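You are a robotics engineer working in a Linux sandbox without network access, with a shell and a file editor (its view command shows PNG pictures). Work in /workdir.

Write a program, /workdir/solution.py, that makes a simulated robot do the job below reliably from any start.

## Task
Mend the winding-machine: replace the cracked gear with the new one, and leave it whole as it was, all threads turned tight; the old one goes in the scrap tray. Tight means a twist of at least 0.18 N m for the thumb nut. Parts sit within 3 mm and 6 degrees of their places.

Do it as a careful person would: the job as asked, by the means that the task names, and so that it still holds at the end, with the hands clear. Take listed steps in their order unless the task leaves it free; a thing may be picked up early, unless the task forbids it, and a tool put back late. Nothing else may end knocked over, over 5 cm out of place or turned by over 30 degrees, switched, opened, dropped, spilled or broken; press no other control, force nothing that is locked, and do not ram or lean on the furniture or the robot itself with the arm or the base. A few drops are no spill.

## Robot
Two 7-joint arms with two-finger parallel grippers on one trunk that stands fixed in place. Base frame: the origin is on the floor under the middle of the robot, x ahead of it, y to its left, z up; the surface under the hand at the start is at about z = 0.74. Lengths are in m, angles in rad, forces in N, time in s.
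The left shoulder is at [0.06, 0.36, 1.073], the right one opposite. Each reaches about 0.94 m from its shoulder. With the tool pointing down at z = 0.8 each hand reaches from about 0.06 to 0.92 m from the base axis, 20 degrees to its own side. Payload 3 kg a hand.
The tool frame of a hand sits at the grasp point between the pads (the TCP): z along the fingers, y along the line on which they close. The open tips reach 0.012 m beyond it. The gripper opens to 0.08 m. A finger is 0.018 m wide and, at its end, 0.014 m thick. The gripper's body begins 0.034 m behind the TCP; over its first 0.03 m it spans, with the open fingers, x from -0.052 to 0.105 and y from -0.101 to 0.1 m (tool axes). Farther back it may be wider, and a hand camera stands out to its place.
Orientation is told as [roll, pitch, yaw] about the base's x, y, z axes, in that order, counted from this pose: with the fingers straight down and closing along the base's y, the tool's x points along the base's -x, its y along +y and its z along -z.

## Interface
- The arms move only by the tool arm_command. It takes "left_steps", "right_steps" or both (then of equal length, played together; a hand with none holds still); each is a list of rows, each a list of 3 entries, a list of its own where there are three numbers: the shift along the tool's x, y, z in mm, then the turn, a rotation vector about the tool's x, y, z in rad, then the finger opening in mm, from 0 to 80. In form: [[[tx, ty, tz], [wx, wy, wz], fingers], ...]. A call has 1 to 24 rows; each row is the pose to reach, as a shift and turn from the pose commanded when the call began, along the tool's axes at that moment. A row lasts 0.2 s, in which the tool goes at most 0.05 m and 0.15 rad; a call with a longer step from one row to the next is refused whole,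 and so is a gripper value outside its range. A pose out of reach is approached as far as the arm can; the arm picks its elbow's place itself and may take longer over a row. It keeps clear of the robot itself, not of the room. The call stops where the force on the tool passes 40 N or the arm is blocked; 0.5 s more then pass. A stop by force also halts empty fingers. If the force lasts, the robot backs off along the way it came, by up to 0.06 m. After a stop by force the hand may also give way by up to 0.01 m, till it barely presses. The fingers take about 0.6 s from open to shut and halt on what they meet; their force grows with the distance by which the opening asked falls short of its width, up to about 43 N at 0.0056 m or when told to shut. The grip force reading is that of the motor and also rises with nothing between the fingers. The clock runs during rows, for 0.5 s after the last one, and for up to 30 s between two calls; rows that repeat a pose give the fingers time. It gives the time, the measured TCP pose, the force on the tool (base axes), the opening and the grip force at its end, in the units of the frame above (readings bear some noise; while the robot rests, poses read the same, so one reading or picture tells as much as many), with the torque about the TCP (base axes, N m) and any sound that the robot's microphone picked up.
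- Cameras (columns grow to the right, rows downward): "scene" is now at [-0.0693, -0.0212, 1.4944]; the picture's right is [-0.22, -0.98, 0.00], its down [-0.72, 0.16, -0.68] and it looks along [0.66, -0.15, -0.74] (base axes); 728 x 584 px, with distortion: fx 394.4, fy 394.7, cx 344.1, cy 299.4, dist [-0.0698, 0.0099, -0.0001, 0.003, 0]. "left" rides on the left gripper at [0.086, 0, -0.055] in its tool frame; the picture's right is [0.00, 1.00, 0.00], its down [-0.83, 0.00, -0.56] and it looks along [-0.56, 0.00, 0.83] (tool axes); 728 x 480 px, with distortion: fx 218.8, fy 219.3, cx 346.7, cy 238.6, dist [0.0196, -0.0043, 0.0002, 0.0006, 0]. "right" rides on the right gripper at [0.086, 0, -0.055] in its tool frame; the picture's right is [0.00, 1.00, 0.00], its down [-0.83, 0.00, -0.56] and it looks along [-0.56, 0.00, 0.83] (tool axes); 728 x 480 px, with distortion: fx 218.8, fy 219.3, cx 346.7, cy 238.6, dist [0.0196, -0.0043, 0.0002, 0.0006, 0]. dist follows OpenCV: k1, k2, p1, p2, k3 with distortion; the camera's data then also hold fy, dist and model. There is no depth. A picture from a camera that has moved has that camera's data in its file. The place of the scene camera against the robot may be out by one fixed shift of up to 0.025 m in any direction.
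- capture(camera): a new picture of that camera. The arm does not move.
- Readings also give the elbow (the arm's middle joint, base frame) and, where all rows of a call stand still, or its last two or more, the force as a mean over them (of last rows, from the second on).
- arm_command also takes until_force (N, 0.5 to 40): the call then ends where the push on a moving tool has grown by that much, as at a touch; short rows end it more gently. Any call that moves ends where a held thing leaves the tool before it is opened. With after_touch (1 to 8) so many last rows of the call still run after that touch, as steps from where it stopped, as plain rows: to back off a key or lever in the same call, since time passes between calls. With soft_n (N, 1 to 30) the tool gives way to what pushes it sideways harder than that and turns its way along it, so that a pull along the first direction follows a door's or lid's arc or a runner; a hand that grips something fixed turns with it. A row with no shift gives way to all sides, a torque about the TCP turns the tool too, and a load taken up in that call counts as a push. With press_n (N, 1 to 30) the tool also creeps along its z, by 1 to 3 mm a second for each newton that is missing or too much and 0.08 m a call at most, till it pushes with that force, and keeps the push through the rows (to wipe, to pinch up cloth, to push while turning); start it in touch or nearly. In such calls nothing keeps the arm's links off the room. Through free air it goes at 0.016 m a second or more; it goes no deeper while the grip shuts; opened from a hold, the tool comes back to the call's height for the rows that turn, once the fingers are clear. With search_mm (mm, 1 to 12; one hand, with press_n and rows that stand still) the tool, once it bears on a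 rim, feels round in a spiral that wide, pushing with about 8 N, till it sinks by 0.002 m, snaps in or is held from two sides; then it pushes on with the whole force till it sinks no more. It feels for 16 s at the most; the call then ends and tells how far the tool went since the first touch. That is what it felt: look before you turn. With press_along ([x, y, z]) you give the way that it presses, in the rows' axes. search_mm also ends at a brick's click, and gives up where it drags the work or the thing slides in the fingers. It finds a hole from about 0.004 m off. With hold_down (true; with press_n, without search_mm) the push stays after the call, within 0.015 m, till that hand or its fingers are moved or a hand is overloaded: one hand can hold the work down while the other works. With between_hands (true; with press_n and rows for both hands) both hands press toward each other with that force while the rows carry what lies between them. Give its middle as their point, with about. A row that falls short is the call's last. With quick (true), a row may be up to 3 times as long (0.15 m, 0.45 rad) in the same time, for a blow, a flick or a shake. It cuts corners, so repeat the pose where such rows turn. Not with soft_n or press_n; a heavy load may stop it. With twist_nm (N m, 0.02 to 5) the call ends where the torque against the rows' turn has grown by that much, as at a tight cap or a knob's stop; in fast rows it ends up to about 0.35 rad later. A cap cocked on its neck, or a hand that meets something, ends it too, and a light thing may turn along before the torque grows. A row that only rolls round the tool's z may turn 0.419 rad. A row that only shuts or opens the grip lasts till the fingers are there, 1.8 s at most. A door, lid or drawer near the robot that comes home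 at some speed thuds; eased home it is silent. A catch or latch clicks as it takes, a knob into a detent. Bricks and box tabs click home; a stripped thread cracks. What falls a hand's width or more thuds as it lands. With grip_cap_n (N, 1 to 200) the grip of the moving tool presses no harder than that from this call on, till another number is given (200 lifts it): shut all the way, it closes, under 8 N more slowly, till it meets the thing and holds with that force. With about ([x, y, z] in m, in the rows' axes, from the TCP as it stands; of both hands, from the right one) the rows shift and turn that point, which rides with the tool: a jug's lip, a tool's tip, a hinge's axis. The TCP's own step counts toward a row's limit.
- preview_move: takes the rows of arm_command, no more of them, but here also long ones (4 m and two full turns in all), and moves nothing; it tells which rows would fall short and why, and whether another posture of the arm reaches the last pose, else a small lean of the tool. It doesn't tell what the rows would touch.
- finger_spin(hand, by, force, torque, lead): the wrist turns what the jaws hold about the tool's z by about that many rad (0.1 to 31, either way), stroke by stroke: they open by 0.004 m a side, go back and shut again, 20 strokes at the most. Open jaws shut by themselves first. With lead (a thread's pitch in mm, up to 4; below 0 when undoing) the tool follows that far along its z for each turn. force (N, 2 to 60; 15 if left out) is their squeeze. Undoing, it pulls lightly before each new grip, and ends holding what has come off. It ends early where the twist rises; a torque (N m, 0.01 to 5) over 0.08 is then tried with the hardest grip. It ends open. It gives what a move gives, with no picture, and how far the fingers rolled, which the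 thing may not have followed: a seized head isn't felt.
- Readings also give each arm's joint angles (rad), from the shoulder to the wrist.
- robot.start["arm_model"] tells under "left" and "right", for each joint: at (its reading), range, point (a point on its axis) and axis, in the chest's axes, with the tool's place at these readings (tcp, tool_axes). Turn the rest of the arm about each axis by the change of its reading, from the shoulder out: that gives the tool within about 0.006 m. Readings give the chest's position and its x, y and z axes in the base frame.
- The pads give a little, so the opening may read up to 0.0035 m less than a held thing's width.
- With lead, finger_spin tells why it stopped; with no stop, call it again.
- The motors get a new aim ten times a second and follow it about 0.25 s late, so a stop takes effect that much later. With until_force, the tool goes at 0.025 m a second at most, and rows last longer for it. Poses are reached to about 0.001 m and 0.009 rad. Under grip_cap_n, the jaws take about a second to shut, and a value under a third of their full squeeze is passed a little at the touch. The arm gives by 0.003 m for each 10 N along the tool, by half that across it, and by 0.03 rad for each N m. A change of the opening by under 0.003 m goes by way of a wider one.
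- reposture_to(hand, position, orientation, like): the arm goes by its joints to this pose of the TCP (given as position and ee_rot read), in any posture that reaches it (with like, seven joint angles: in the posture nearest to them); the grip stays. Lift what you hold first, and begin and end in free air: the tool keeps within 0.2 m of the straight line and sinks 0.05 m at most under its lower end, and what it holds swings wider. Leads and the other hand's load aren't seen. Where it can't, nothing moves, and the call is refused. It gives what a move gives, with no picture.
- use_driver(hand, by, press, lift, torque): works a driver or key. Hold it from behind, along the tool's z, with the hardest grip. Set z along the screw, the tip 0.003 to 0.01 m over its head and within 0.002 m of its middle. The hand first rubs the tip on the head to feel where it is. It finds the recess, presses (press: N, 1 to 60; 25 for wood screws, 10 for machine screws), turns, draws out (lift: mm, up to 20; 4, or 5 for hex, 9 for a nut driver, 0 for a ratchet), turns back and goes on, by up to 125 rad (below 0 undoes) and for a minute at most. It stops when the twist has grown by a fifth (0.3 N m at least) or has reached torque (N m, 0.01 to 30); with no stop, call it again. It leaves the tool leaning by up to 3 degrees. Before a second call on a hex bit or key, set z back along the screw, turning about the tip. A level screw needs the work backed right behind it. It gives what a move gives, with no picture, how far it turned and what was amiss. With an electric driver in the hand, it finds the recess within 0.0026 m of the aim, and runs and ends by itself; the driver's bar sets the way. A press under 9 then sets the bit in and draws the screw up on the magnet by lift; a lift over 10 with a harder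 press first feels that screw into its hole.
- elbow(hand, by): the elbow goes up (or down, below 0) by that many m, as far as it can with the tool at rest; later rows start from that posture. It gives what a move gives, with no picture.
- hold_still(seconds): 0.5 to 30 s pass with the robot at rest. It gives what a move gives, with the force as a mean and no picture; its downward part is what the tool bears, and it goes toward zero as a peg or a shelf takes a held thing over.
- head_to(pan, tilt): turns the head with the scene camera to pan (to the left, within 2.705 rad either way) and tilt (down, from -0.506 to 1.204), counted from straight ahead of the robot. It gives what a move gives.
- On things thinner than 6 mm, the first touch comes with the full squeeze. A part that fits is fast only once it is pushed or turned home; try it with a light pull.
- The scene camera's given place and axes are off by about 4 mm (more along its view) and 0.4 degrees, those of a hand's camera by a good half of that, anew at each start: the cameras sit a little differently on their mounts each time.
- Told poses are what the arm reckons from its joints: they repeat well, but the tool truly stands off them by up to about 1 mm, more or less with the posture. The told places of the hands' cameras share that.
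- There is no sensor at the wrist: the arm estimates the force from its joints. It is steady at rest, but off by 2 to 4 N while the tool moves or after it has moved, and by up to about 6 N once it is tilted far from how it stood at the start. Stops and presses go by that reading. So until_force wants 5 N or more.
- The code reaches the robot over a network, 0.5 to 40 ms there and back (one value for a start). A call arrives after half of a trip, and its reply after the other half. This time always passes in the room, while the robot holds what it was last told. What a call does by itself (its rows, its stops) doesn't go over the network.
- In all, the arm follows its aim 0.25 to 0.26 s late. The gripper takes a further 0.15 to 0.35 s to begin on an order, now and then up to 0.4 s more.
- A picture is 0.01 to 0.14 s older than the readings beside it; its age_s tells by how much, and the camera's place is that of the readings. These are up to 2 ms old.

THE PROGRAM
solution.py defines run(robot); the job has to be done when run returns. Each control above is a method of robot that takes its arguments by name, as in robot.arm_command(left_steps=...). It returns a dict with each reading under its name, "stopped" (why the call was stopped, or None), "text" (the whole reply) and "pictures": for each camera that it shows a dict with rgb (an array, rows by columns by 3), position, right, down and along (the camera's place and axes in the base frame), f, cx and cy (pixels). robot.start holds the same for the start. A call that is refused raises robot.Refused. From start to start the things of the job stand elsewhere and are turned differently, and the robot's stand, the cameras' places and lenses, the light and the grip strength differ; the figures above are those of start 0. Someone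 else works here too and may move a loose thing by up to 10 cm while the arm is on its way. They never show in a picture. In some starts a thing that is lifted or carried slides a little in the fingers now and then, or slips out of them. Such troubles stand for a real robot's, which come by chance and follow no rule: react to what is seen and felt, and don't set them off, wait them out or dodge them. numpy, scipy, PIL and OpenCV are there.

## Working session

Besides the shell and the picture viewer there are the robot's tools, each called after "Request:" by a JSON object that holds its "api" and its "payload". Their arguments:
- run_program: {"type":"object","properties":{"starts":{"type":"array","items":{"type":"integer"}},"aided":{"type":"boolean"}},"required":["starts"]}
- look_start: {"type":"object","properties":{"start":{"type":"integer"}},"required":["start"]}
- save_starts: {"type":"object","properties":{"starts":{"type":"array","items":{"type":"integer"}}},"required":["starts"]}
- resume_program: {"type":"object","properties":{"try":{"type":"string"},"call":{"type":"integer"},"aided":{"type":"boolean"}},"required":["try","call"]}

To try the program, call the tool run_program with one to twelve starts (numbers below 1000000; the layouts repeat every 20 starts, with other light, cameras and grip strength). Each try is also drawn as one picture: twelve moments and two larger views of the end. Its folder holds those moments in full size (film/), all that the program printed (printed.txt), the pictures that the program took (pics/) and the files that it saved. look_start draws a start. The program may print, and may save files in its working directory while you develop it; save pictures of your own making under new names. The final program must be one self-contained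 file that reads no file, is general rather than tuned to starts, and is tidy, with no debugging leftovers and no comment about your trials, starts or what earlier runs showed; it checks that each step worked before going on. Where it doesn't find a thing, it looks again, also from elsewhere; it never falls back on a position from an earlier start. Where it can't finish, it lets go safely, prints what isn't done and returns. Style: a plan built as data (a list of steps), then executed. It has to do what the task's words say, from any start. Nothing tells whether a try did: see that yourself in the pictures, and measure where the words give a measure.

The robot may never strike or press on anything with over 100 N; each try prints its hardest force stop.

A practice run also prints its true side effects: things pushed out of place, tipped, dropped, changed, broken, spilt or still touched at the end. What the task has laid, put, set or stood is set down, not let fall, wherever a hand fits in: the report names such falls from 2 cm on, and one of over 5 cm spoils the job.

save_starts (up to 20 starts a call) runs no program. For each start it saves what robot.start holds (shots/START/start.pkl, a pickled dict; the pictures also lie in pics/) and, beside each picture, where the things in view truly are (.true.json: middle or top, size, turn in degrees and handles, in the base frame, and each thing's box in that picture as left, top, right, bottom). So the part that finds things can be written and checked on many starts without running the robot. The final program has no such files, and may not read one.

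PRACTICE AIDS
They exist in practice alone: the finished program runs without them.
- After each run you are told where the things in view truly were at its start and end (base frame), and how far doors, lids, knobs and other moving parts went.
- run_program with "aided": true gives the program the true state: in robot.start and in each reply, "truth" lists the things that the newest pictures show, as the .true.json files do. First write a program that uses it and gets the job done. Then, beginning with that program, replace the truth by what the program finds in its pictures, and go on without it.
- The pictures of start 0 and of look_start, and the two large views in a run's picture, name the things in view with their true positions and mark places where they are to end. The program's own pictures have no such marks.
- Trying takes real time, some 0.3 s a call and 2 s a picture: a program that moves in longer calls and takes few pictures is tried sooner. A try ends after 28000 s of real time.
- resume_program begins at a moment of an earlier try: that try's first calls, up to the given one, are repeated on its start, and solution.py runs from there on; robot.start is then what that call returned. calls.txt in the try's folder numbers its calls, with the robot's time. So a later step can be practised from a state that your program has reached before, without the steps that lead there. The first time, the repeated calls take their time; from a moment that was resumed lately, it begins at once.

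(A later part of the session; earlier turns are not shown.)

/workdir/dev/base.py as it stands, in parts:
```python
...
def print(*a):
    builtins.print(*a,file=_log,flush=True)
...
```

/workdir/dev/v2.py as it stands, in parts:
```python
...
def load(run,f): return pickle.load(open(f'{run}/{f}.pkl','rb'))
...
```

View /tmp/a230.png

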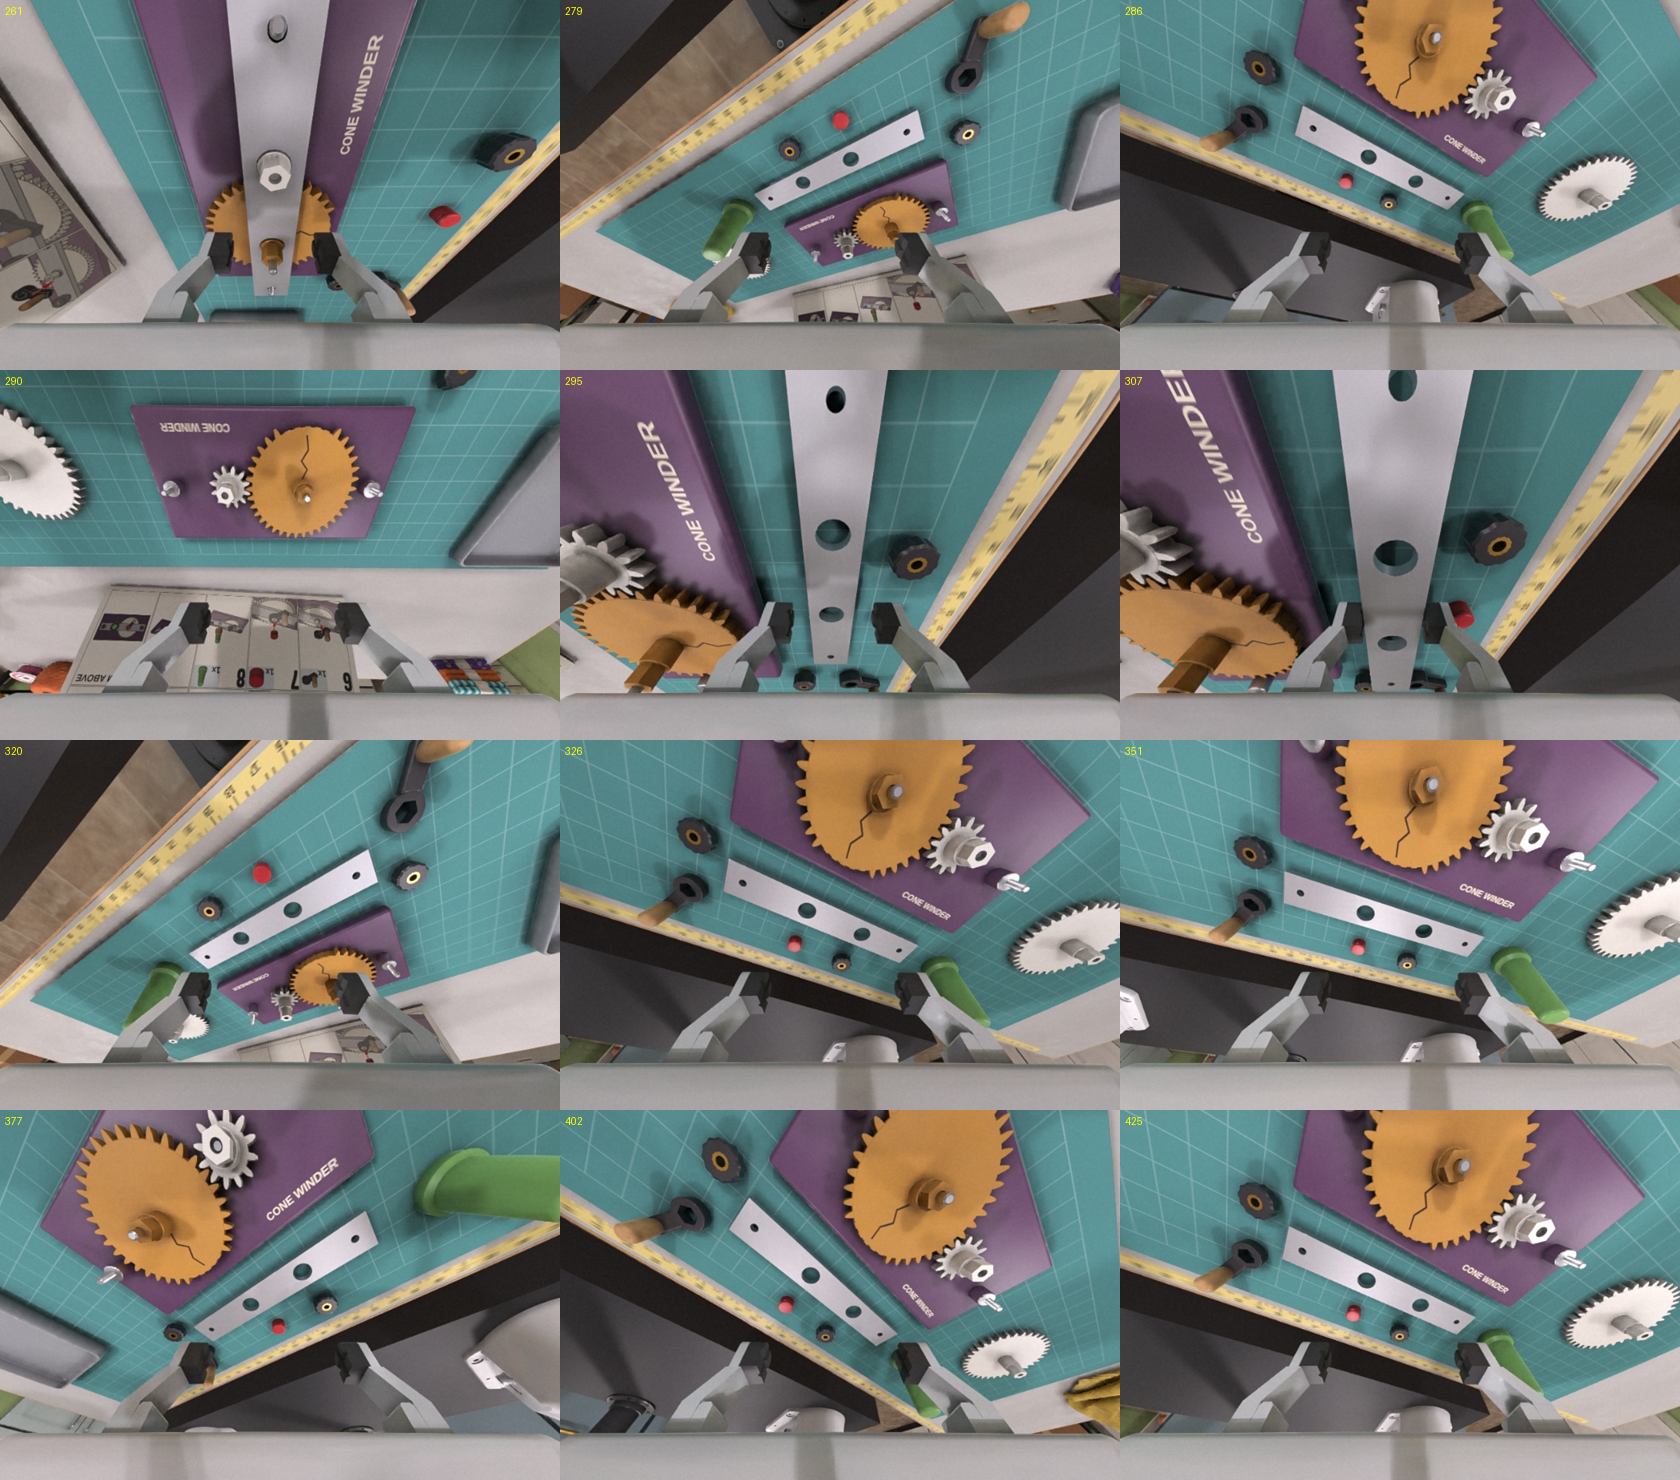

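View /tmp/b230.png

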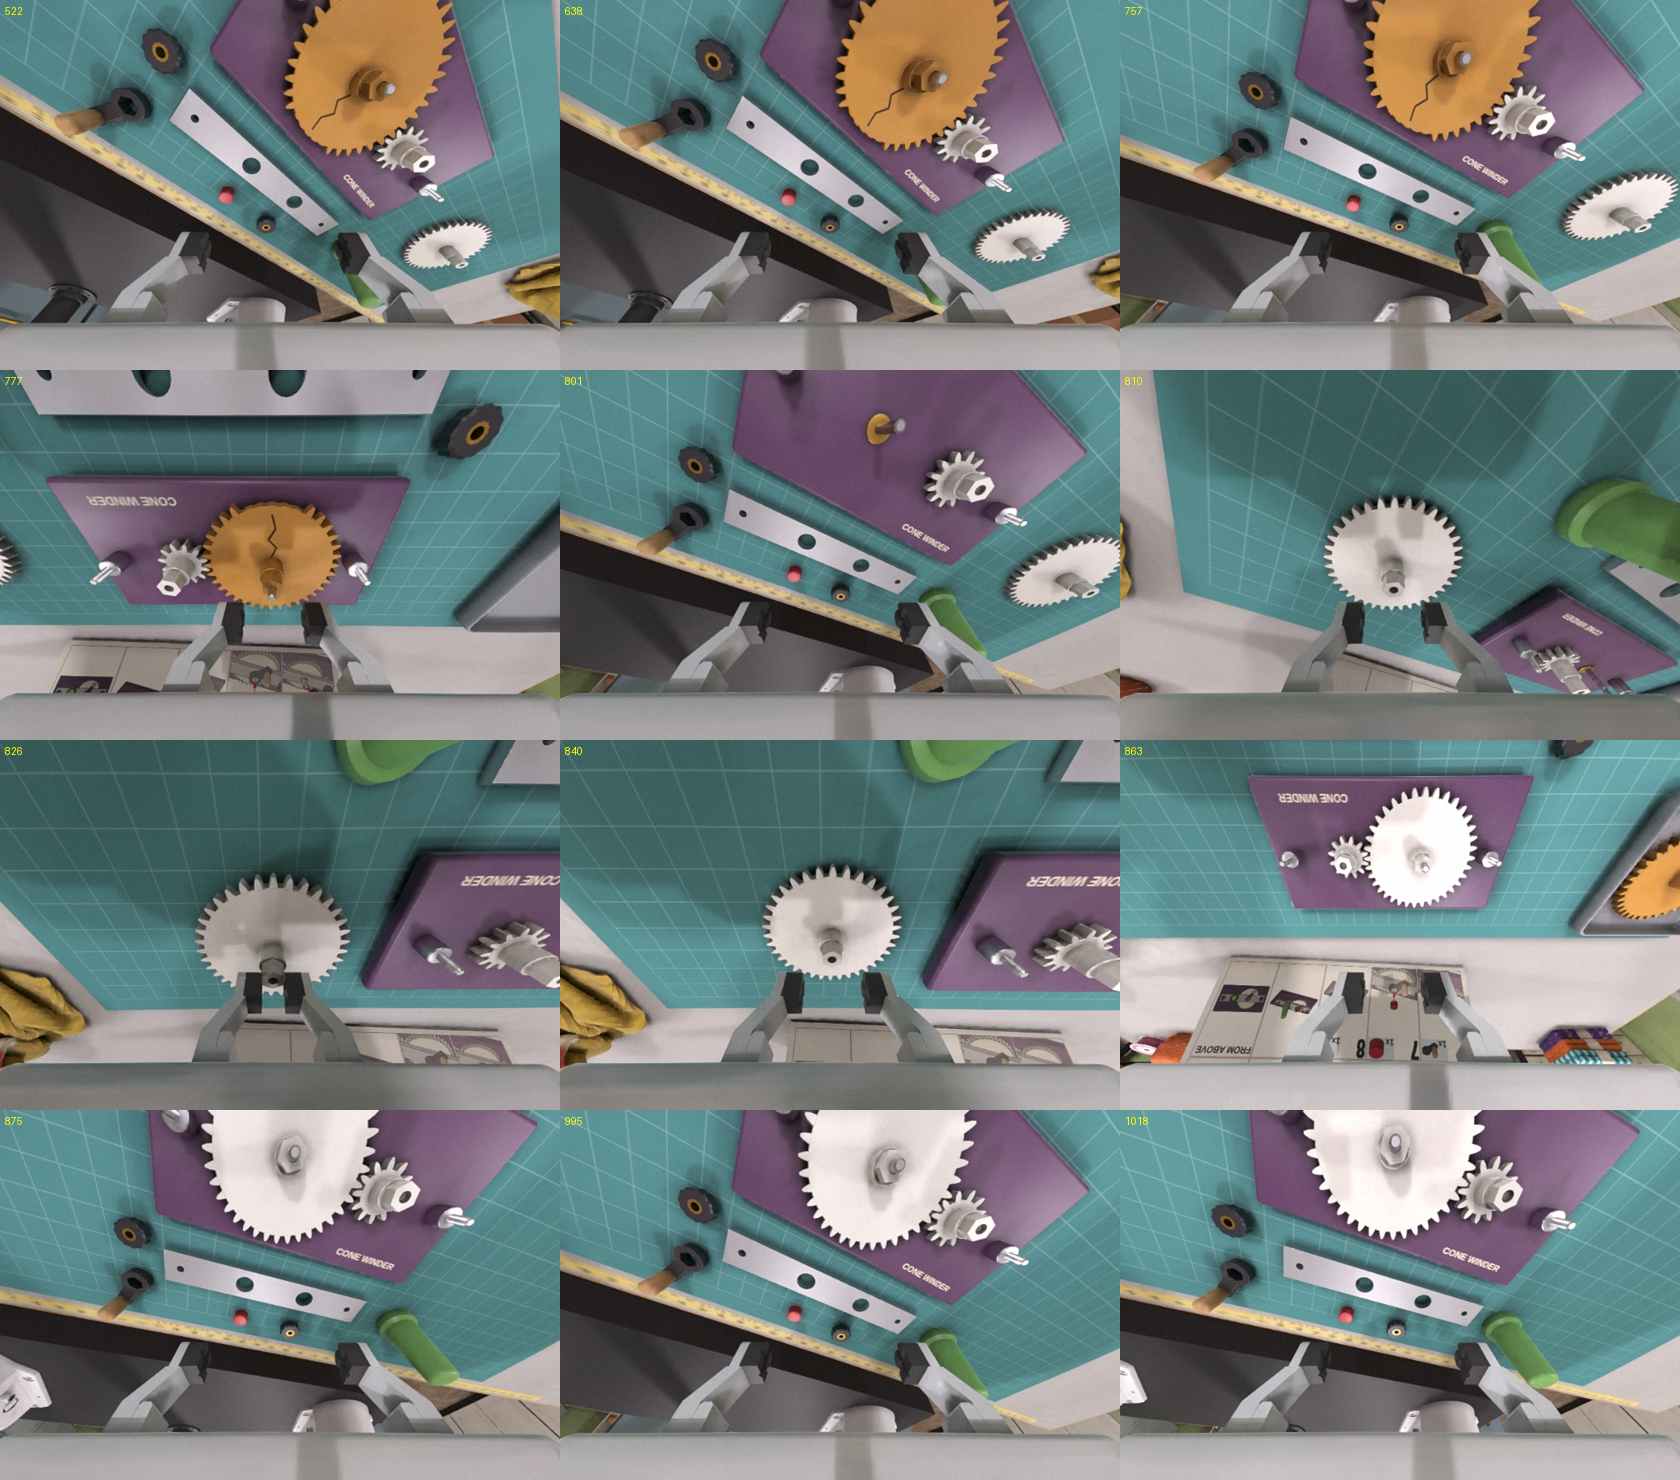

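```bash
cd /workdir && cat src/d_hand.py; cat dev/log.py; ls dev; sed -n '270,345p' runs/027_start230/calls.txt | awk '{printf "%s:%s:%s  ", $1,$2,substr($4,1,3)}'
```

```text
# ---------------------------------------------------------------- a hand

TABLE_HEIGHT = 0.74
REACH = 0.78         # level distance from the shoulder, with the fingers pointing down
REACH_ACROSS = 0.62  # and sideways, before an arm comes too near the other
REACH_IN = 0.305     # and inward, before the elbow is folded right up
WRIST_RANGE = 155 * DEG
SHUT, WIDE_OPEN = 2 * MM, 80 * MM
FULL_GRIP = 8 * MM  # by which the opening asked falls short of the width held
TO_TOOL_AXES = np.array([-1, 1, -1])


def finger_pair(opening, corners):
    """One piece on each finger, from corners (half width, outward from the pad's face, height) in mm."""
    return [np.array([(i * x, side * (opening / MM / 2 + y), z) for x, y, z in corners for i in (-1, 1)]) * MM
            for side in (-1, 1)]


OPEN_PADS = Mark(finger_pair(WIDE_OPEN, [(6.7, -0.3, -11.1), (6.7, 10.5, -11.15), (8.75, 0.1, -7),
                                         (9.2, 0.1, 5.2), (9.5, 8.95, 5.25)]), (DARK,))


def hand_in_picture(opening):
    return (finger_pair(opening, [(9, 0, -11.5), (9, 14.5, -11.5), (10, 0, 6), (10, 16, 6)])
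            + finger_pair(opening, [(10, 6, 5), (10, 17, 4), (15, 20, 36), (15, 48, 36), (12, 36, 18)])
            + [block((-17, 60), (-110, 110), (34, 70))])


@lru_cache
def hand_points(opening):
    """Points all through the fingers, the gripper's body, its camera, its plug and the wrist."""
    fingers = (finger_pair(opening, [(9, 0, -12), (9, 14, -12), (10, 0, 6), (10, 16, 6)])
               + finger_pair(opening, [(10, 4, 5), (10, 17, 4), (15, 18, 36), (15, 48, 36), (12, 40, 17)]))
    body = [block((-33, 33), (-101, 101), (34, 100)), block((33, 52), (-101, 101), (44, 100)),
            block((-105, -33), (-50, 50), (54, 100)), block((-60, -33), (-50, 50), (40, 54)),
            block((-45, 45), (-45, 45), (100, 260))]
    return np.concatenate([filled(fingers), filled(body, 10 * MM)])


@lru_cache
def hand_corners(opening):
    return hull_corners(hand_points(opening))


# Places of the TCP, in mm aside and back from a point that is pinched.
PAD_SPOTS = [(0, 3), (0, 7), (0, 10), (6, 5), (-6, 5), (5, 9), (-5, 9)]
LEANS = np.array([pose(pitch=pitch * DEG, roll=roll * DEG)[2, :3]
                  for pitch in range(-60, 61, 3) for roll in range(-30, 31, 5)])


def way_down(kind, hold, opening):
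    """What in the hand should point up to set its load down most nearly upright, and how awkward that is."""
    upright = (hold @ pose(pitch=-kind.lean))[:3, 2]
    ups = np.vstack([upright, LEANS])
    foot = (ups @ placed(hold, kind.corners).T).min(1)
    clear = ((ups @ hand_corners(opening).T).min(1) > foot - 1.5 * MM) & (ups[:, 2] > 0.45)
    part_tilt, hand_tilt = np.arccos(np.clip([ups @ upright, ups[:, 2]], -1, 1)) / DEG
    costs = part_tilt + 0.005 * hand_tilt ** 2 + 0.4 * (ups @ placed(hold, kind.middle) - foot) / MM + 1000 * ~clear
    return ups[costs.argmin()], costs.min()


def pinch_options(kind, frame):
    """Ways to pick up a part in this frame, as (frame of the hand, width, hold, opening); the handiest first."""
    options = []
    for (width, pinch), pitch in product(kind.pinches, np.arange(0, TURN, 6 * DEG)):
        pinch = pinch @ pose(pitch=pitch)
        square, lever = frame @ pinch, norm(pinch[:3, 3] - kind.middle) / MM
        axis = np.cross((0, 0, 1), square[:3, 1])
        slant = np.arctan2(square[2, 1], norm(axis))
        # The jaws meet the part squarely, or more level than that, and then turn it as they shut.
        for turn in (0, np.clip(slant, -18 * DEG, 18 * DEG)):
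            jaws = nudged(square, turn=axis / (norm(axis) + 1e-9) * turn)
            if tilt_of(jaws) > 55 * DEG or abs(slant - turn) > 30 * DEG:
                continue
            strain = 0.005 * (tilt_of(jaws) / DEG) ** 2 - 8 * jaws[0, 2] + 0.5 * abs(turn) / DEG + 0.4 * lever
            for (aside, back), slack in product(PAD_SPOTS, (8, 14)):
                offset, opening = pose(aside * MM, 0, back * MM), round(width + slack * MM, 3)
                hold, near_tip = inverse(pinch @ offset), back + abs(np.sin(turn)) * width / 2 / MM
                if near_tip < 11:
                    cost = strain + way_down(kind, hold, opening)[1] + 0.12 * near_tip ** 2 + abs(aside) - 2 * slack
                    options.append((cost, jaws @ offset, width, hold, opening))
    return [option[1:] for option in sorted(options, key=lambda option: option[0])]


def by_ease(stances, turn=0.0):
    """First those frames of the hand that turn the wrist little, and do not stretch it in line with the forearm."""
    return sorted(stances, key=lambda frame: abs(wrapped(yaw_of(frame) - turn - 6 * DEG)) - 4 * frame[0, 2])


class Relief:
    """The height of what stands on each spot of the table, all things widened by a margin."""
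    CELL, SIZE = 2 * MM, np.array([600, 1000])

    def __init__(self, points, margin):
        heights = np.full(self.SIZE, TABLE_HEIGHT, np.float32)
        np.maximum.at(heights, self.cells(points), points[:, 2])
        width = 2 * round(margin / self.CELL) + 1
        self.heights = cv2.dilate(heights, cv2.getStructuringElement(cv2.MORPH_ELLIPSE, (width, width)))

    def cells(self, points):
        cells = np.round(points[:, :2] / self.CELL).astype(int) + (0, self.SIZE[1] // 2)
        return tuple(np.clip(cells, 0, self.SIZE - 1).T)

    def gaps(self, points):
        """How high each point is over what stands under it."""
        return points[:, 2] - self.heights[self.cells(points)]


def calibrated(shots, mount, winder=None):
    """The camera's true frame on the hand, and the winder's, from (view, hand frame) with the fingers wide open."""
    error, plate = np.eye(4), np.eye(4) if winder is None else winder
    doubt = (4 * MM,) * 3 + (0.005,) * 3 + (20 * MM,) * 3 + (0.0005, 0.0005, 0.3)
    for reach in (16, 12, 8, 5, 3, 2, 2):
        rows = []
        for view, at in shots:
            view.camera = at @ error @ mount
            sights = [(OPEN_PADS, at, 0)] + ([] if winder is None else [(WINDER.marks[0], plate, 1)])
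            for mark, frame, is_plate in sights:
                points, slope, miss, found = view.misfit(mark, frame, reach)
                local = slope @ at[:3, :3]
                by_camera = -np.hstack([local, np.cross(placed(inverse(at), points), local)])
                by_plate = is_plate * np.hstack([slope, np.cross(points - plate[:3, 3], slope)])
                rows.append((np.hstack([by_camera, by_plate]), miss, found))
        strayed = np.concatenate(gap(np.eye(4), error) + gap(levelled(plate), plate))
        step = robust_step(*map(np.concatenate, zip(*rows)), doubt, strayed, reach)
        error, plate = nudged(error, step[:3], step[3:6]), nudged(plate, step[6:9], step[9:])
    for view, at in shots:
        view.camera = at @ error @ mount
    return error @ mount, levelled(plate)


class Hand:
    """Moves one arm, takes its pictures and keeps track of what it holds."""

    def __init__(self, robot, side):
        self.robot, self.side = robot, side
        model = robot.start["arm_model"][side]
        self.shoulder = pose(*model["point"][0])
        self.rest = pose(0.38, 0.56 if side == "left" else -0.56, TABLE_HEIGHT + 0.31)
        self.wrist_sense = -np.sign(np.dot(model["axis"][-1], model["tool_axes"][2]))
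        self.wrist_middle = np.mean(model["range"][-1])
        self.easy_joints = list(robot.start[f"{side}_joint angles"])
        self.opening = WIDE_OPEN  # of the fingers whenever they hold nothing
        self.load = None          # the part that they hold
        self.hold = None          # that part's frame in the hand
        self.grasp = None         # and its width between the pads
        self.middle_yaw = 0.0     # of the upright hand with the wrist in the middle of its range
        self.note(robot.start)
        self.told_mount = self.mount = inverse(self.at) @ camera_frame(robot.start["pictures"][side])

    def note(self, reply):
        roll, pitch, yaw = reply[f"{self.side}_ee_rot"]
        self.at = pose(*reply[f"{self.side}_position"], yaw, pitch, roll)
        self.width, self.squeeze = reply[f"{self.side}_gripper_width"], reply[f"{self.side}_grip_force"]
        self.joints = reply[f"{self.side}_joint angles"]
        if tilt_of(self.at) < 3 * DEG:
            self.middle_yaw = yaw + (self.wrist_middle - self.joints[-1]) * self.wrist_sense

    def wound(self, frame):
        """How far the wrist is turned from the middle of its range with the hand in this frame."""
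        return wrapped(yaw_of(frame) - self.middle_yaw)

    def reaches(self, frame):
        return apart(self.shoulder, frame) < REACH and abs(gap(self.shoulder, frame)[0][1]) < REACH_ACROSS

    def within_reach(self, frame):
        back = gap(frame, self.shoulder)[0] * (1, 1, 0)
        return nudged(frame, back * max(0, 1 - REACH / norm(back)))

    def steps(self, rows):
        """The robot's form of rows of (shift, turn) in the hand's axes."""
        fingers = round(max(0, self.grasp - FULL_GRIP if self.load else self.opening) / MM, 1)
        return {f"{self.side}_steps": [[(TO_TOOL_AXES * shift / MM).tolist(), (TO_TOOL_AXES * turn).tolist(), fingers]
                                       for shift, turn in rows]}

    def rows(self, frames):
        """Shifts and turns from here to these frames; the turns count on past half a turn."""
        rows, last = [], np.zeros(3)
        for frame in frames:
            shift, turn = gap(np.eye(4), inverse(self.at) @ frame)
            last = turn * (1 - TURN / norm(turn)) if norm(turn - last) > 4 else turn
            rows.append((shift, last))
        return rows

    def send(self, rows, **options):
        """Play rows, and watch over the load; returns why the arm stopped, if it did."""
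        width, reply = self.width, self.robot.arm_command(**self.steps(rows), **options)
        self.note(reply)
        stopped, part = reply["stopped"] or "", self.load
        if part and self.squeeze < 3:  # slack fingers: stay put until it shows whether they still hold it
            self.note(self.robot.hold_still(seconds=1))
        if part and (self.width < self.grasp - 6 * MM or "left the tool" in stopped):
            part.frame, self.load = self.at @ self.hold, None
            raise astray(part, "is not in the fingers")
        if part and width < self.grasp + 2.5 * MM:  # a tapered load narrows as it slides down
            self.hold = self.hold @ pose(z=(self.width - width) * part.kind.taper)
        return stopped

    def path(self, target, pace=40 * MM):
        """Frames, a row apart, from here to the target, turning the way that the wrist allows."""
        yaw = self.wound(target) - self.wound(self.at)
        shift, lean = gap(self.at, turned(target, -yaw))
        count = int(max(norm(shift) / pace, (abs(yaw) + norm(lean)) / 0.135)) + 1
        return [turned(nudged(self.at, shift * share, lean * share), yaw * share)
                for share in np.arange(1, count + 1) / count]

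    def follow(self, frames, **options):
        for first in range(0, len(frames), 24):
            stopped = self.send(self.rows(frames[first:first + 24]), **options)
            if stopped:
                return stopped
        return ""

    def can_go(self, target):
        if abs(self.wound(target)) > WRIST_RANGE:
            return False
        frames = self.path(target)
        frames = frames[::-(len(frames) // 24 + 1)][::-1]
        return "would fall short" not in self.robot.preview_move(**self.steps(self.rows(frames)))["text"]

    def fly(self, frames):
        """Move through free air."""
        stopped = self.follow(frames)
        if stopped:
            raise Setback(stopped)

    def go(self, target):
        self.fly(self.path(target, 25 * MM if self.load else 40 * MM))

    def unwind(self):
        """If the elbow has wandered or the forearm rolled over, take the arm back to its usual posture."""
        if tilt_of(self.at) > 3 * DEG or abs(np.subtract(self.joints, self.easy_joints)[:5:2]).max() > 65 * DEG:
            self.go(raised(self.at, above(self.rest, self.at)))
            self.note(self.robot.reposture_to(hand=self.side, position=self.rest[:3, 3].tolist(),
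                                              orientation=[0, 0, 0], like=self.easy_joints))

    def align(self, target):
        """Go to the target, and take out what is left of the error."""
        for _ in range(2):
            shift, turn = gap(self.at, target)
            if norm(shift[:2]) < 0.45 * MM and abs(shift[2]) < 1 * MM and norm(turn) < 0.005:
                break
            self.go(target)
        if norm(gap(self.at, target)[0]) > 3 * MM:
            raise Setback(f"the {self.side} hand does not reach")

    def feel(self, target, force, pace=3 * MM):
        """Move gently; tells whether something stopped the hand with that force."""
        return bool(self.follow(self.path(target, pace), until_force=force))

    def feel_for_hole(self, force):
        self.follow([self.at] * 4, press_n=force, search_mm=4)

    def twist(self, yaw, lead=0.0, pace=0.41, **options):
        """Turn about the fingers' axis, rising by the lead for each turn; tells whether the torque stopped it."""
        angles = np.linspace(0, yaw, int(abs(yaw) / pace) + 2)[1:]
        stopped = self.send([(np.array([0, 0, lead * a / TURN]), np.array([0, 0, a])) for a in angles], **options)
        if stopped and "torque grew" not in stopped:
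            raise Setback(stopped)
        return bool(stopped)

    def pinch(self, part, width, hold):
        self.load, self.grasp, self.hold = part, width, hold
        self.follow([self.at], grip_cap_n=part.kind.squeeze)
        if abs(self.width - width) > 2.5 * MM:
            self.let_go()
            raise astray(part, "does not lie between the fingers as it should")

    def grip(self, part):
        """Pinch an upright part in the usual way, which draws it to the middle between the pads."""
        hold = inverse(self.at) @ part.frame
        hold[1, 3] = 0
        self.pinch(part, part.kind.width, hold)

    def let_go(self):
        if self.load:
            self.load.frame, self.load = self.at @ self.hold, None
        self.follow([self.at])

    def shot(self):
        """A picture as it comes, and the hand's frame for it."""
        picture = self.robot.capture(camera=self.side)["pictures"][self.side]
        self.at[:3, :3] = (camera_frame(picture) @ inverse(self.told_mount))[:3, :3]
        return View(picture, self.at @ self.mount), self.at.copy()

    def look(self):
        view, at = self.shot()
        return view.without(hand_in_picture(self.width), at)




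# ================= dev logging =================
import pickle, time, functools, json, traceback
np.set_printoptions(precision=1, suppress=True, linewidth=220)
_log = open('log.txt', 'w')
class _S: t = 0; truth = []; job = None; n = 0; depth = 0; reply = None
def _p(*a): print('%6.1f' % _S.t, '  ' * _S.depth, *a, file=_log, flush=True)
def _f(F):
    if F is None: return 'None'
    return '(%.1f %.1f %.1f y%.1f t%.1f)' % (*(F[:3, 3] * 1000), yaw_of(F) / DEG, tilt_of(F) / DEG)
_NAMES = {'winder': 'winder base', 'new gear': 'gear', 'bridge': 'gear bridge', 'first nut': 'thumb nut', 'second nut': 'thumb nut', 'cap': 'axle cap', 'cone': 'winding cone'}
def _true(thing, F=None):
    F = thing.frame if F is None else F
    T = [t for t in _S.truth if t['name'] == _NAMES.get(thing.name, thing.name) and 'centre' in t]
    if not T or F is None: return ''
    t = min(T, key=lambda t: norm(np.array(t['centre']) - F[:3, 3]))
    G = pose(*t['centre'][:2], t['foot_top_z'][0], (t['yaw'] + (180 if thing.kind in (CRANK, BRIDGE) else 90)) * DEG)
    if thing.kind is CRANK: G = G @ pose(.0164, 0, .001)
    if thing.kind is CRACKED_GEAR: G = G @ pose(-.003)
    return 'ERR %s yaw %.1f tilt %s' % ((F - G)[:3, 3] * 1000, wrapped(yaw_of(F) - yaw_of(G), 60 * DEG if thing.kind not in (CRANK, BRIDGE) else TURN) / DEG, t['tilt'])
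class _Robot:
    def __init__(s, r): s._r = r; s.start = r.start; s.Refused = r.Refused
    def __getattr__(s, name):
        def call(**kw):
            try: o = getattr(s._r, name)(**kw)
            except s.Refused as e: _p('REFUSED', name, e); raise
            _S.t = o.get('time_s', _S.t); _S.reply = o
            t = o.get('truth')
            if t is not None: _S.truth = t['things'] if isinstance(t, dict) else t
            if name == 'arm_command':
                h = 'left' if 'left_steps' in kw else 'right'; rows = kw[h + '_steps']
                _p('.', h[0], len(rows), np.array(rows[-1][0]), '%.2f' % rows[-1][1][2], rows[-1][2], {k: v for k, v in kw.items() if 'steps' not in k} or '', '->', np.array(o[h + '_position']) * 1000, np.array(o[h + '_ee_rot']) / DEG,
                   'w%.1f g%.0f' % (o[h + '_gripper_width'] * 1000, o[h + '_grip_force']), 'f', np.array(o[h + '_ft_force']), 'tz', o[h + '_wrist_torque'][2], 'q', np.array(o[h + '_joint angles']), (o['stopped'] or '')[:110], 'HEARD %s' % o['heard'] if o.get('heard') else '')
            if name == 'reposture_to': _p('REPOSTURE', o['right_joint angles'], o['left_joint angles'])
            if name == 'capture':
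                _S.n += 1; pic = dict(o['pictures'][kw['camera']]); j = _S.job
                cv2.imwrite('p%03d.png' % _S.n, pic.pop('rgb')[:, :, ::-1])
                pic.update(at=j.hand.at, mount=j.hand.mount, told=j.hand.told_mount, w=j.hand.width, truth=_S.truth, load=j.hand.load and j.hand.load.name, hold=j.hand.hold, frames={k: v.frame for k, v in j.things.items()}, seats={k: v.seat for k, v in j.things.items()}, cam=kw['camera'])
                pickle.dump(pic, open('p%03d.pkl' % _S.n, 'wb')); _p('PIC', _S.n, kw['camera'])
            return o
        return call
def _wrap(cls, name, after=None, quiet=False):
    fn = getattr(cls, name)
    @functools.wraps(fn)
    def w(self, *a, **k):
        if not quiet: _p('>', name, *[x.name for x in a if isinstance(x, Thing)])
        _S.depth += 1
        try: r = fn(self, *a, **k)
        except Setback as e:
            if not getattr(e, 'told', 0): e.told = 1; _p('SETBACK', e)
            raise
        finally: _S.depth -= 1
        if after: after(self, r, *a, **k)
        return r
    setattr(cls, name, w)
for _n in ('survey', 'take_off', 'scrap', 'fit', 'inspect', 'withdraw', 'free_hand', 'retrieve', 'look_round', 'set_down', 'search', 'put_aside', 'undo_thread', 'tighten', 'lift', 'check_hold'):
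    _wrap(Job, _n)
_wrap(Job, 'sight', lambda s, r, views, thing, guess, **k: _p('SIGHT', thing.name, _f(r.frame), 'moved', gap(guess, r.frame)[0] * 1000, 'share %.2f' % r.share, _true(thing, r.frame)), True)
_wrap(Job, 'take_hold', lambda s, r, p: _p('HELD', p.name, 'w%.1f' % (s.hand.width * 1000), _f(s.hand.hold), _true(p, s.hand.at @ s.hand.hold)))
_wrap(Job, 'insert', lambda s, r, p, *a: _p('INSERTED', p.name, 'turn', r and round(r / DEG, 1), 'rel', _f(inverse(s.seat(p)) @ s.hand.at @ s.hand.hold), _true(p, s.hand.at @ s.hand.hold)))
_E = lambda f: np.round(Rotation.from_matrix(f[:3, :3]).as_euler('xyz') / DEG).astype(int)
def _tc(thing, F):
    c = placed(F, (thing.kind.points.min(0) + thing.kind.points.max(0)) / 2)
    T = [t for t in _S.truth if t['name'] == _NAMES.get(thing.name, thing.name) and 'centre' in t]
    if not T: return ''
    t = min(T, key=lambda t: norm(np.array(t['centre']) - c))
    return 'CERR %s truetilt %s yaw %s' % ((c - t['centre']) * 1000, t['tilt'], t['yaw'])
_wrap(Job, 'spot_fallen', lambda s, r, v, p, span: _p('FALLEN', p.name, span, _f(r.frame), 'share %.2f w %.2f' % (r.share, r.weight), _tc(p, r.frame)), True)
_wrap(Job, 'stands_ready', lambda s, r, p, *a: _p('STANDS', p.name, r, _f(p.frame)), True)
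_wrap(Job, 'way_to_drag', lambda s, r, p: _p('DRAG', p.name, gap(p.centre, r[0])[0] * 1000, 'yaw %.0f' % (yaw_of(r[0]) / DEG), 'pull', r[1] * 1000), True)
_wrap(Job, 'pick_up_as_it_lies', lambda s, r, p, *a: _p('PINCHED', p.name, 'w%.1f/%.1f o%.0f' % (s.hand.width * 1000, s.hand.grasp * 1000, s.hand.opening * 1000), 'tcp', inverse(s.hand.hold)[:3, 3] * 1000, 'hand', _E(s.hand.at), 'tilt %.0f' % (tilt_of(s.hand.at @ s.hand.hold) / DEG), _tc(p, s.hand.at @ s.hand.hold)))
_wrap(Job, 'berth', lambda s, r, *a: s.hand.load.astray and _p('BERTH', _E(r), _f(r @ s.hand.hold)), True)
_match = match
def match(views, marks, guess, doubt=STANDING, *a, **k):
    r = _match(views, marks, guess, doubt, *a, **k)
    if doubt is SLID:
        h = _S.job.hand; _p('INHAND', h.load.name, np.concatenate(gap(guess, r.frame)) * 1000, 'share %.2f' % r.share, _true(h.load, h.at @ h.hold))
    return r
PLAN = [(getattr(Job, s[0].__name__),) + s[1:] for s in PLAN]
_init = Job.__init__
def _i(self, robot): _S.job = self; _init(self, robot)
Job.__init__ = _i
_run = run
def run(robot):
    try: _run(_Robot(robot))
    except Exception: _p(traceback.format_exc()); raise
    _p('END cpu %.0f' % time.process_time())
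ba.py
base.py
cal_cam.pkl
cal_told.pkl
colours.py
e1.py
e2.py
e3.py
e4.py
e5.py
e6.py
e7.py
e8.py
e9.py
ed.py
events.py
log.py
mont.py
nutphase.py
old
rec.sh
shapes0.py
sum.sh
t1.py
t10.py
t11.py
t12.py
t13.py
t14.py
t15.py
t16.py
t17.py
t18.py
t19.py
t2.py
t20.py
t21.py
t22.py
t23.py
t3.py
t4.py
t5.py
t6.py
t7.py
t8.py
t9.py
top.py
v2.py
v3.py
v4.py
vt.py
x1.py
x2.py
x3.py
x3a.py
x4.py
x4a.py
x4b.py
x5.py
x6.py
270:391.2:pre  271:392.0:arm  272:392.7:arm  273:393.4:arm  274:396.5:arm  275:397.4:arm  276:398.1:arm  277:398.9:arm  278:399.6:arm  279:400.5:arm  280:404.3:arm  281:404.3:cap  282:407.1:arm  283:407.1:cap  284:409.9:arm  285:410.0:cap  286:412.8:arm  287:412.8:cap  288:420.1:pre  289:424.0:arm  290:424.8:arm  291:425.5:arm  292:428.8:arm  293:430.0:arm  294:432.1:arm  295:432.2:pre  296:433.1:arm  297:433.9:arm  298:436.5:arm  299:437.6:arm  300:438.4:arm  301:439.1:arm  302:439.9:arm  303:443.9:arm  304:443.9:cap  305:446.7:arm  306:446.7:cap  307:449.6:arm  308:449.6:cap  309:452.4:arm  310:452.4:cap  311:460.5:pre  312:464.1:arm  313:464.9:arm  314:465.6:arm  315:468.7:arm  316:470.5:arm  317:472.7:arm  318:472.7:pre  319:473.7:arm  320:474.4:arm  321:477.3:arm  322:478.4:arm  323:479.2:arm  324:480.0:arm  325:480.7:arm  326:482.4:arm  327:485.6:rep  328:489.9:arm  329:489.9:cap  330:492.7:arm  331:492.8:cap  332:495.6:arm  333:495.6:cap  334:498.4:arm  335:498.4:cap  336:506.8:pre  337:508.8:arm  338:509.5:arm  339:510.2:arm  340:513.6:arm  341:515.2:arm  342:517.4:arm  343:517.4:pre  344:518.4:arm  345:519.1:arm  
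```

```bash
cd /workdir && grep -l "berth" dev/*.py; ls shots | tr '\n' ' '; sed -n 1,60p dev/t23.py; sed -n 1,150p src/b_parts.py; sed -n 175,230p src/b_parts.py; cat dev/ed.py
```

```text
dev/log.py
dev/t18.py
dev/t20.py
dev/x2.py
0 1 10 11 12 13 14 15 16 17 18 19 2 3 4 5 6 7 8 9 exec(open('dev/v4.py').read())
import os,re
Hand.can_go=lambda s,t: not -135<yaw_of(t)/DEG<-70
V=[P('025_start186',n) for n in range(105,109)]; b=B(V[0]); c=b.things['crank']
for d in (0,.04):
    c.frame=nudged(V[0].p['frames']['crank'],(d,d,0)); m=b.spot_fallen(V,c,.14); print(np.round(m.frame[:3,3]*1000),tilt_of(m.frame)/DEG,m.share,m.weight)
c.frame=m.frame; c.astray=True; print('stands',b.stands_ready(c,V,m,0)); o=b.handiest_pinch(c); print(o and (o[1],tilt_of(o[0])/DEG))
E=[]; tw=CRANK.twins
for r in sorted(glob.glob('runs/01[67]_*')+glob.glob('runs/025_*')):
    L=open(r+'/log.txt').read(); r=os.path.basename(r)
    for m in re.finditer(r'PIC (\d+) right\n[^\n]*SIGHT crank(?:(?!PIC).)*?HELD crank',L,re.S):
        v=P(r,int(m.group(1))); b=B(v); c=b.things['crank']
        if b.is_mounted(c): continue
        T=[t['yaw'] for t in v.p['truth'] if t['name']=='crank'][0]; e=[]
        for d in (0,7):
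          for CRANK.twins in ((),tw): e.append(wrapped(yaw_of(b.sight([v],c,turned(c.frame,d*DEG)).frame)/DEG-T-180,360))
        E.append(e)
E=abs(np.array(E)); print(len(E),np.round(E.mean(0),2),np.round(np.sort(E,0)[-4:].T,1))
# ---------------------------------------------------------------- the things of the job
# A shape is a list of convex pieces, each given by its corners. Sizes here are written in mm.

def lathe(*profile, sides=24, x=0.0, y=0.0, phase=0.0):
    """A turned piece from (radius, height) pairs."""
    angles = phase + np.arange(sides) * TURN / sides
    return np.array([(x + r * np.cos(a), y + r * np.sin(a), z) for r, z in profile for a in angles]) * MM


def block(x, y, z, rounding=0.0):
    low, high = np.array([x, y, z], float).T
    arc = np.linspace(0, TURN / 4, 4 if rounding else 1)
    ball = np.array([(np.cos(a) * np.cos(b), np.sin(a) * np.cos(b), np.sin(b)) for a in arc for b in arc])
    corner = (high - low) / 2 + (ball - 1) * rounding
    sides = [(i, j, k) for i in (-1, 1) for j in (-1, 1) for k in (-1, 1)]
    return np.concatenate([(low + high) / 2 + corner * side for side in sides]) * MM


def toothed(count, root, flank, heights):
    """A wheel; flank holds the (radius, half width) pairs of one tooth."""
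    tooth = np.array([(r, side * half, z) for r, half in flank for side in (-1, 1) for z in heights]) * MM
    disc = lathe(*[(root, z) for z in heights], sides=2 * count)
    return [disc] + [placed(pose(yaw=k * TURN / count), tooth) for k in range(count)]


def filled(shape, spacing=3 * MM):
    """Points all through a shape."""
    points = list(shape)
    for piece in shape:
        axes = [np.linspace(a, b, 2 + int((b - a) / spacing)) for a, b in zip(piece.min(0), piece.max(0))]
        spots = np.stack(np.meshgrid(*axes), -1).reshape(-1, 3)
        faces = ConvexHull(piece).equations
        points.append(spots[(spots @ faces[:, :3].T + faces[:, 3]).max(1) < 0.5 * MM])
    return np.concatenate(points)


def hull_corners(points):
    return points[ConvexHull(points).vertices]


def across(width, x=0.0, y=0.0, z=0.0, step=10 * DEG, roll=0.0):
    """Ways to pinch a thing at a point: its width there, and frames with y along the closing line."""
    return [(width * MM, frame) for frame in all_round(pose(x * MM, y * MM, z * MM, roll=roll), step)]


def through(bottom, top, x=0.0, y=0.0):
    """Ways to pinch it by its lower and upper faces."""
    return across(top - bottom, x, y, (bottom + top) / 2, 180 * DEG, 90 * DEG)


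MAT, PURPLE, GREEN, RED, ORANGE, LIGHT, DARK = range(7)
NOT_MAT = (PURPLE, GREEN, RED, ORANGE, LIGHT, DARK)
BRIGHTER, DARKER, UNLIKE = "brighter", "darker", "unlike"
ANY = 15 * DEG  # between the directions that are tried where any would do


@dataclass
class Mark:
    """An outline that can be matched in a picture."""
    shape: list
    look: object       # its colours, or how it differs from what is around it
    behind: list = ()  # a shape of the same thing that may cover it
    side: int = 0      # 1 if it shows only from over the thing's top, -1 only from under its foot


@dataclass(eq=False)
class Kind:
    """What a thing looks like, and how it is held and seated."""
    solid: list
    colours: tuple
    marks: list
    fallen: list = ()       # marks that serve however it lies
    pinches: list = ()      # where it can be picked up however it lies
    sure: float = 0.6       # share of its outlines that must fit for it to count as seen
    period: float = 0.0     # turn after which its outline looks the same; 0 if it is round
    twins: list = ()        # frames, from its own, in which it looks nearly the same
    grip: float = 0.0       # height of the TCP over its foot
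    width: float = 0.0      # between the pads
    opening: float = 0.0    # of the fingers as they come and go
    grip_turn: float = ANY  # between two directions from which it can be held
    seat_turn: float = ANY  # between two directions in which it fits its seat
    entry: float = 0.0      # height over its seat at which it is free of the winder
    push: float = 7.0       # N that seat it or draw it off
    proud: float = 5 * MM   # height over its seat beyond which that push has not brought it in
    probes: tuple = (0, 0)  # turns, in degrees, at which it is offered to its seat
    swings: tuple = ()      # and those that take up the play in what it drives
    taper: float = 0.0      # length along its axis in which its width shrinks by one
    squeeze: float = 200.0  # N that the grip may press with
    lean: float = 0.0       # pitch in which it comes to rest

    @cached_property
    def points(self):
        return filled(self.solid)

    @cached_property
    def height(self):
        return self.points[:, 2].max()

    @cached_property
    def middle(self):
        return self.points.mean(0)

    @cached_property
    def corners(self):
        return hull_corners(np.concatenate(self.solid))

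    @cached_property
    def size(self):
        return np.ptp(self.points, axis=0).max()

    def resting(self, x=0.0, y=0.0, z=0.0, yaw=0.0):
        """Its frame as it stands on a level surface."""
        sunk = placed(pose(pitch=self.lean), self.points)[:, 2].min()
        return pose(x, y, z - min(sunk, 0), yaw, self.lean)


AXLE_Y, PINION_Y, STUD_Y = 30.0, -42.6, 100.0
THREAD_PITCH, THREAD_LENGTH = 1 * MM, 6 * MM
PLATE_TOP, PLATE_LENGTH = 16 * MM, 250 * MM
# Turns of the pinion for one of the gear, and how pinion and crank stand when the gear's yaw is 0.
RATIO, PINION_PHASE, CRANK_PHASE = -3, 15 * DEG, -30 * DEG

PLATE = [block((-65.2, 65.2), (-125.3, 125.3), (2.3, 16.2), rounding=4.8)]
PINS = [lathe((3, 16), (3, 62), y=AXLE_Y)] + [lathe((7, 16), (7, 32), (3, 52), y=y) for y in (-STUD_Y, STUD_Y)]
WINDER = Kind(PLATE + PINS, (PURPLE,), [Mark(PLATE, (PURPLE,))], sure=0.7, period=180 * DEG)

TRAY_BODY = [np.concatenate([lathe((10, 1), (12, 19), x=x, y=y) for x in (-68.3, 68.3) for y in (-63, 63)])]
TRAY_WALLS = ([block(x, (-75, 75), (0, 20)) for x in ((-80, -75), (75, 80))]
              + [block((-80, 80), y, (0, 20)) for y in ((-75, -70), (70, 75))])
TRAY = Kind(TRAY_WALLS + [block((-78, 78), (-73, 73), (2, 4))], (LIGHT, DARK),
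            [Mark(TRAY_BODY, (LIGHT, DARK)), Mark(TRAY_BODY, UNLIKE)], sure=0.58, period=180 * DEG)
TRAY_FLOOR = 4 * MM

HEX_TOP = lathe((8.1, 35), sides=6)
HUB = [lathe((9.6, 0), (9.6, 24)), lathe((8.1, 24), (8.1, 35), sides=6)]
HUB_BORE = Mark([lathe((3.3, 35))], DARKER)
PINION_TEETH = toothed(12, 14.5, [(13.5, 2.0), (17.5, 1.9), (20.6, 0.7)], (0.5, 8.4))
PINION = Kind([lathe((20.6, 0), (20.6, 9))] + HUB, (LIGHT,), [Mark(PINION_TEETH + HUB, (LIGHT, DARK))],
              sure=0.45, period=30 * DEG)


def gear_kind(colour, sure):
    flank = [(49, 2.7), (53.5, 1.95), (56.3, 0.65)]
    marks = [Mark(toothed(36, 50.15, flank, (1, 9.1)), (colour, DARK)),
             Mark(toothed(36, 50.15, flank, (9.1,)), BRIGHTER, side=1)]
    return Kind([lathe((56.3, 0), (56.3, 9))] + HUB, (colour,), marks, fallen=marks, pinches=across(19, z=22),
                sure=sure, period=10 * DEG, grip=38 * MM, width=14 * MM, opening=36 * MM, grip_turn=60 * DEG,
                seat_turn=60 * DEG, entry=44 * MM, probes=(0, 2.5, -2.5, 5))


           fallen=NUT_MARKS + [Mark(NUT_COLLAR, (ORANGE,), NUT_KNOB), Mark(NUT_COLLAR, (ORANGE,), side=-1),
                               Mark([lathe((3.1, 0))], DARKER, side=-1)],
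           pinches=across(25.2, z=8.5) + across(25.2, z=12.5) + through(0, 16), grip=15 * MM, width=25.2 * MM,
           opening=36 * MM, entry=12 * MM, proud=9 * MM, squeeze=38.0)

CRANK_ARM = block((-42.3, 0), (-7.3, 7.3), (2.9, 12), rounding=1.5)
CRANK_HANDLE = [lathe((6.8, 12.4), (8, 15.4), (8, 36.6), (7.2, 38.6), (4.8, 40.3), x=-34.6)]
CRANK_BODY = [lathe((14.2, 0), (14.2, 11)), CRANK_ARM]
CRANK_PINCHES = (across(28, z=5.5, step=180 * DEG) + across(16, x=-34.6, z=24) + across(16, x=-34.6, z=34)
                 + through(0, 11, y=7) + through(0, 11, y=-7))
CRANK = Kind(CRANK_BODY + CRANK_HANDLE, (DARK, LIGHT, ORANGE),
             [Mark(CRANK_HANDLE, UNLIKE), Mark([lathe((14.2, 9.8)), CRANK_ARM], DARKER, CRANK_HANDLE),
              Mark([lathe((8.3, 11.1), sides=6, phase=90 * DEG)], UNLIKE, CRANK_HANDLE)],
             fallen=[Mark(CRANK_HANDLE, UNLIKE), Mark(CRANK_HANDLE, (ORANGE,)), Mark(CRANK_BODY, DARKER, CRANK_HANDLE)],
             pinches=CRANK_PINCHES, period=TURN, twins=[pose(yaw=yaw * DEG) for yaw in (-8, 8)], grip=13.5 * MM,
             width=28 * MM, opening=44 * MM, grip_turn=180 * DEG, seat_turn=TURN, entry=20 * MM,
             probes=(0, 10, -10, 20, -20, 30) * 2, swings=(-5.5, 5.5), lean=-4 * DEG)

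CAP_BODY = [lathe((8.9, 0.1), (8.85, 11.6), (8.5, 12.3))]
CAP_MARKS = [Mark(CAP_BODY, (RED,)), Mark([lathe((3, 0))], DARKER, side=-1)]
CAP = Kind(CAP_BODY, (RED,), CAP_MARKS, fallen=CAP_MARKS,
           pinches=across(17.2, z=3) + across(17.2, z=6) + across(17.2, z=9) + through(0, 12.3),
           sure=0.55, grip=14.5 * MM, width=17.2 * MM, opening=36 * MM, entry=8 * MM, push=16.0, proud=4 * MM)

CONE_BODY = [lathe((21.9, 0), (21.9, 13.6)), lathe((17.8, 10), (13.6, 76), (13, 79.5), (11.7, 81.2))]
CONE_MARKS = [Mark(CONE_BODY, (GREEN,))]
CONE = Kind(CONE_BODY, (GREEN,), CONE_MARKS, fallen=CONE_MARKS,
            pinches=across(28.4, z=71) + across(30, z=57) + across(33.4, z=32),
            sure=0.55, grip=57 * MM, width=30 * MM, opening=50 * MM, seat_turn=60 * DEG, entry=11 * MM,
            probes=(0, 5, -5, 10, -10, 15, -15, 20, -20, 25, -25, 30), swings=(-12, 12, -6), taper=7.7)


def sub(f,*pairs):
    f='/workdir/src/'+f; s=open(f).read()
    for a,b in zip(pairs[::2],pairs[1::2]):
        assert s.count(a)==1,(s.count(a),a)
        s=s.replace(a,b)
    open(f,'w').write(s)
def span(f,a,b,new):
    f='/workdir/src/'+f; s=open(f).read(); assert s.count(a)==1,(s.count(a),a); i=s.index(a); j=s.index(b,i+1)
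    open(f,'w').write(s[:i]+new+s[j:])
```

```bash
cd /workdir && python - <<'E'
import json,glob
for s in range(20):
    f=glob.glob(f'shots/{s}/pics/*scene*.true.json')
    if not f: print(s,'none'); continue
    t=json.load(open(f[0])); t=t['things'] if isinstance(t,dict) else t
    d={x['name']:x for x in t}
    print(s,d['winder base']['centre'][:2], d['project board']['centre'][:2], d['project board']['size'] if 'size' in d['project board'] else d['project board'])
E
```

```text
0 [0.585, -0.15] [0.545, -0.15] [0.86, 0.33, 0.011]
1 [0.535, -0.1] [0.495, -0.1] [0.86, 0.33, 0.011]
2 [0.585, -0.15] [0.545, -0.15] [0.86, 0.33, 0.011]
3 [0.635, -0.25] [0.595, -0.25] [0.86, 0.33, 0.011]
4 [0.485, -0.15] [0.445, -0.15] [0.86, 0.33, 0.011]
5 [0.535, -0.2] [0.495, -0.2] [0.86, 0.33, 0.011]
6 [0.635, -0.05] [0.595, -0.05] [0.86, 0.33, 0.011]
7 [0.685, -0.15] [0.645, -0.15] [0.86, 0.33, 0.011]
8 [0.635, -0.2] [0.595, -0.2] [0.86, 0.33, 0.011]
9 [0.585, -0.05] [0.545, -0.05] [0.86, 0.33, 0.011]
10 [0.485, -0.1] [0.445, -0.1] [0.86, 0.33, 0.011]
11 [0.535, -0.15] [0.495, -0.15] [0.86, 0.33, 0.011]
12 [0.635, -0.15] [0.595, -0.15] [0.86, 0.33, 0.011]
13 [0.685, -0.05] [0.645, -0.05] [0.86, 0.33, 0.011]
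14 [0.685, -0.15] [0.645, -0.15] [0.86, 0.33, 0.011]
15 [0.635, -0.25] [0.595, -0.25] [0.86, 0.33, 0.011]
16 [0.585, -0.25] [0.545, -0.25] [0.86, 0.33, 0.011]
17 [0.685, -0.15] [0.645, -0.15] [0.86, 0.33, 0.011]
18 [0.635, -0.15] [0.595, -0.15] [0.86, 0.33, 0.011]
19 [0.635, -0.15] [0.595, -0.15] [0.86, 0.33, 0.011]
```

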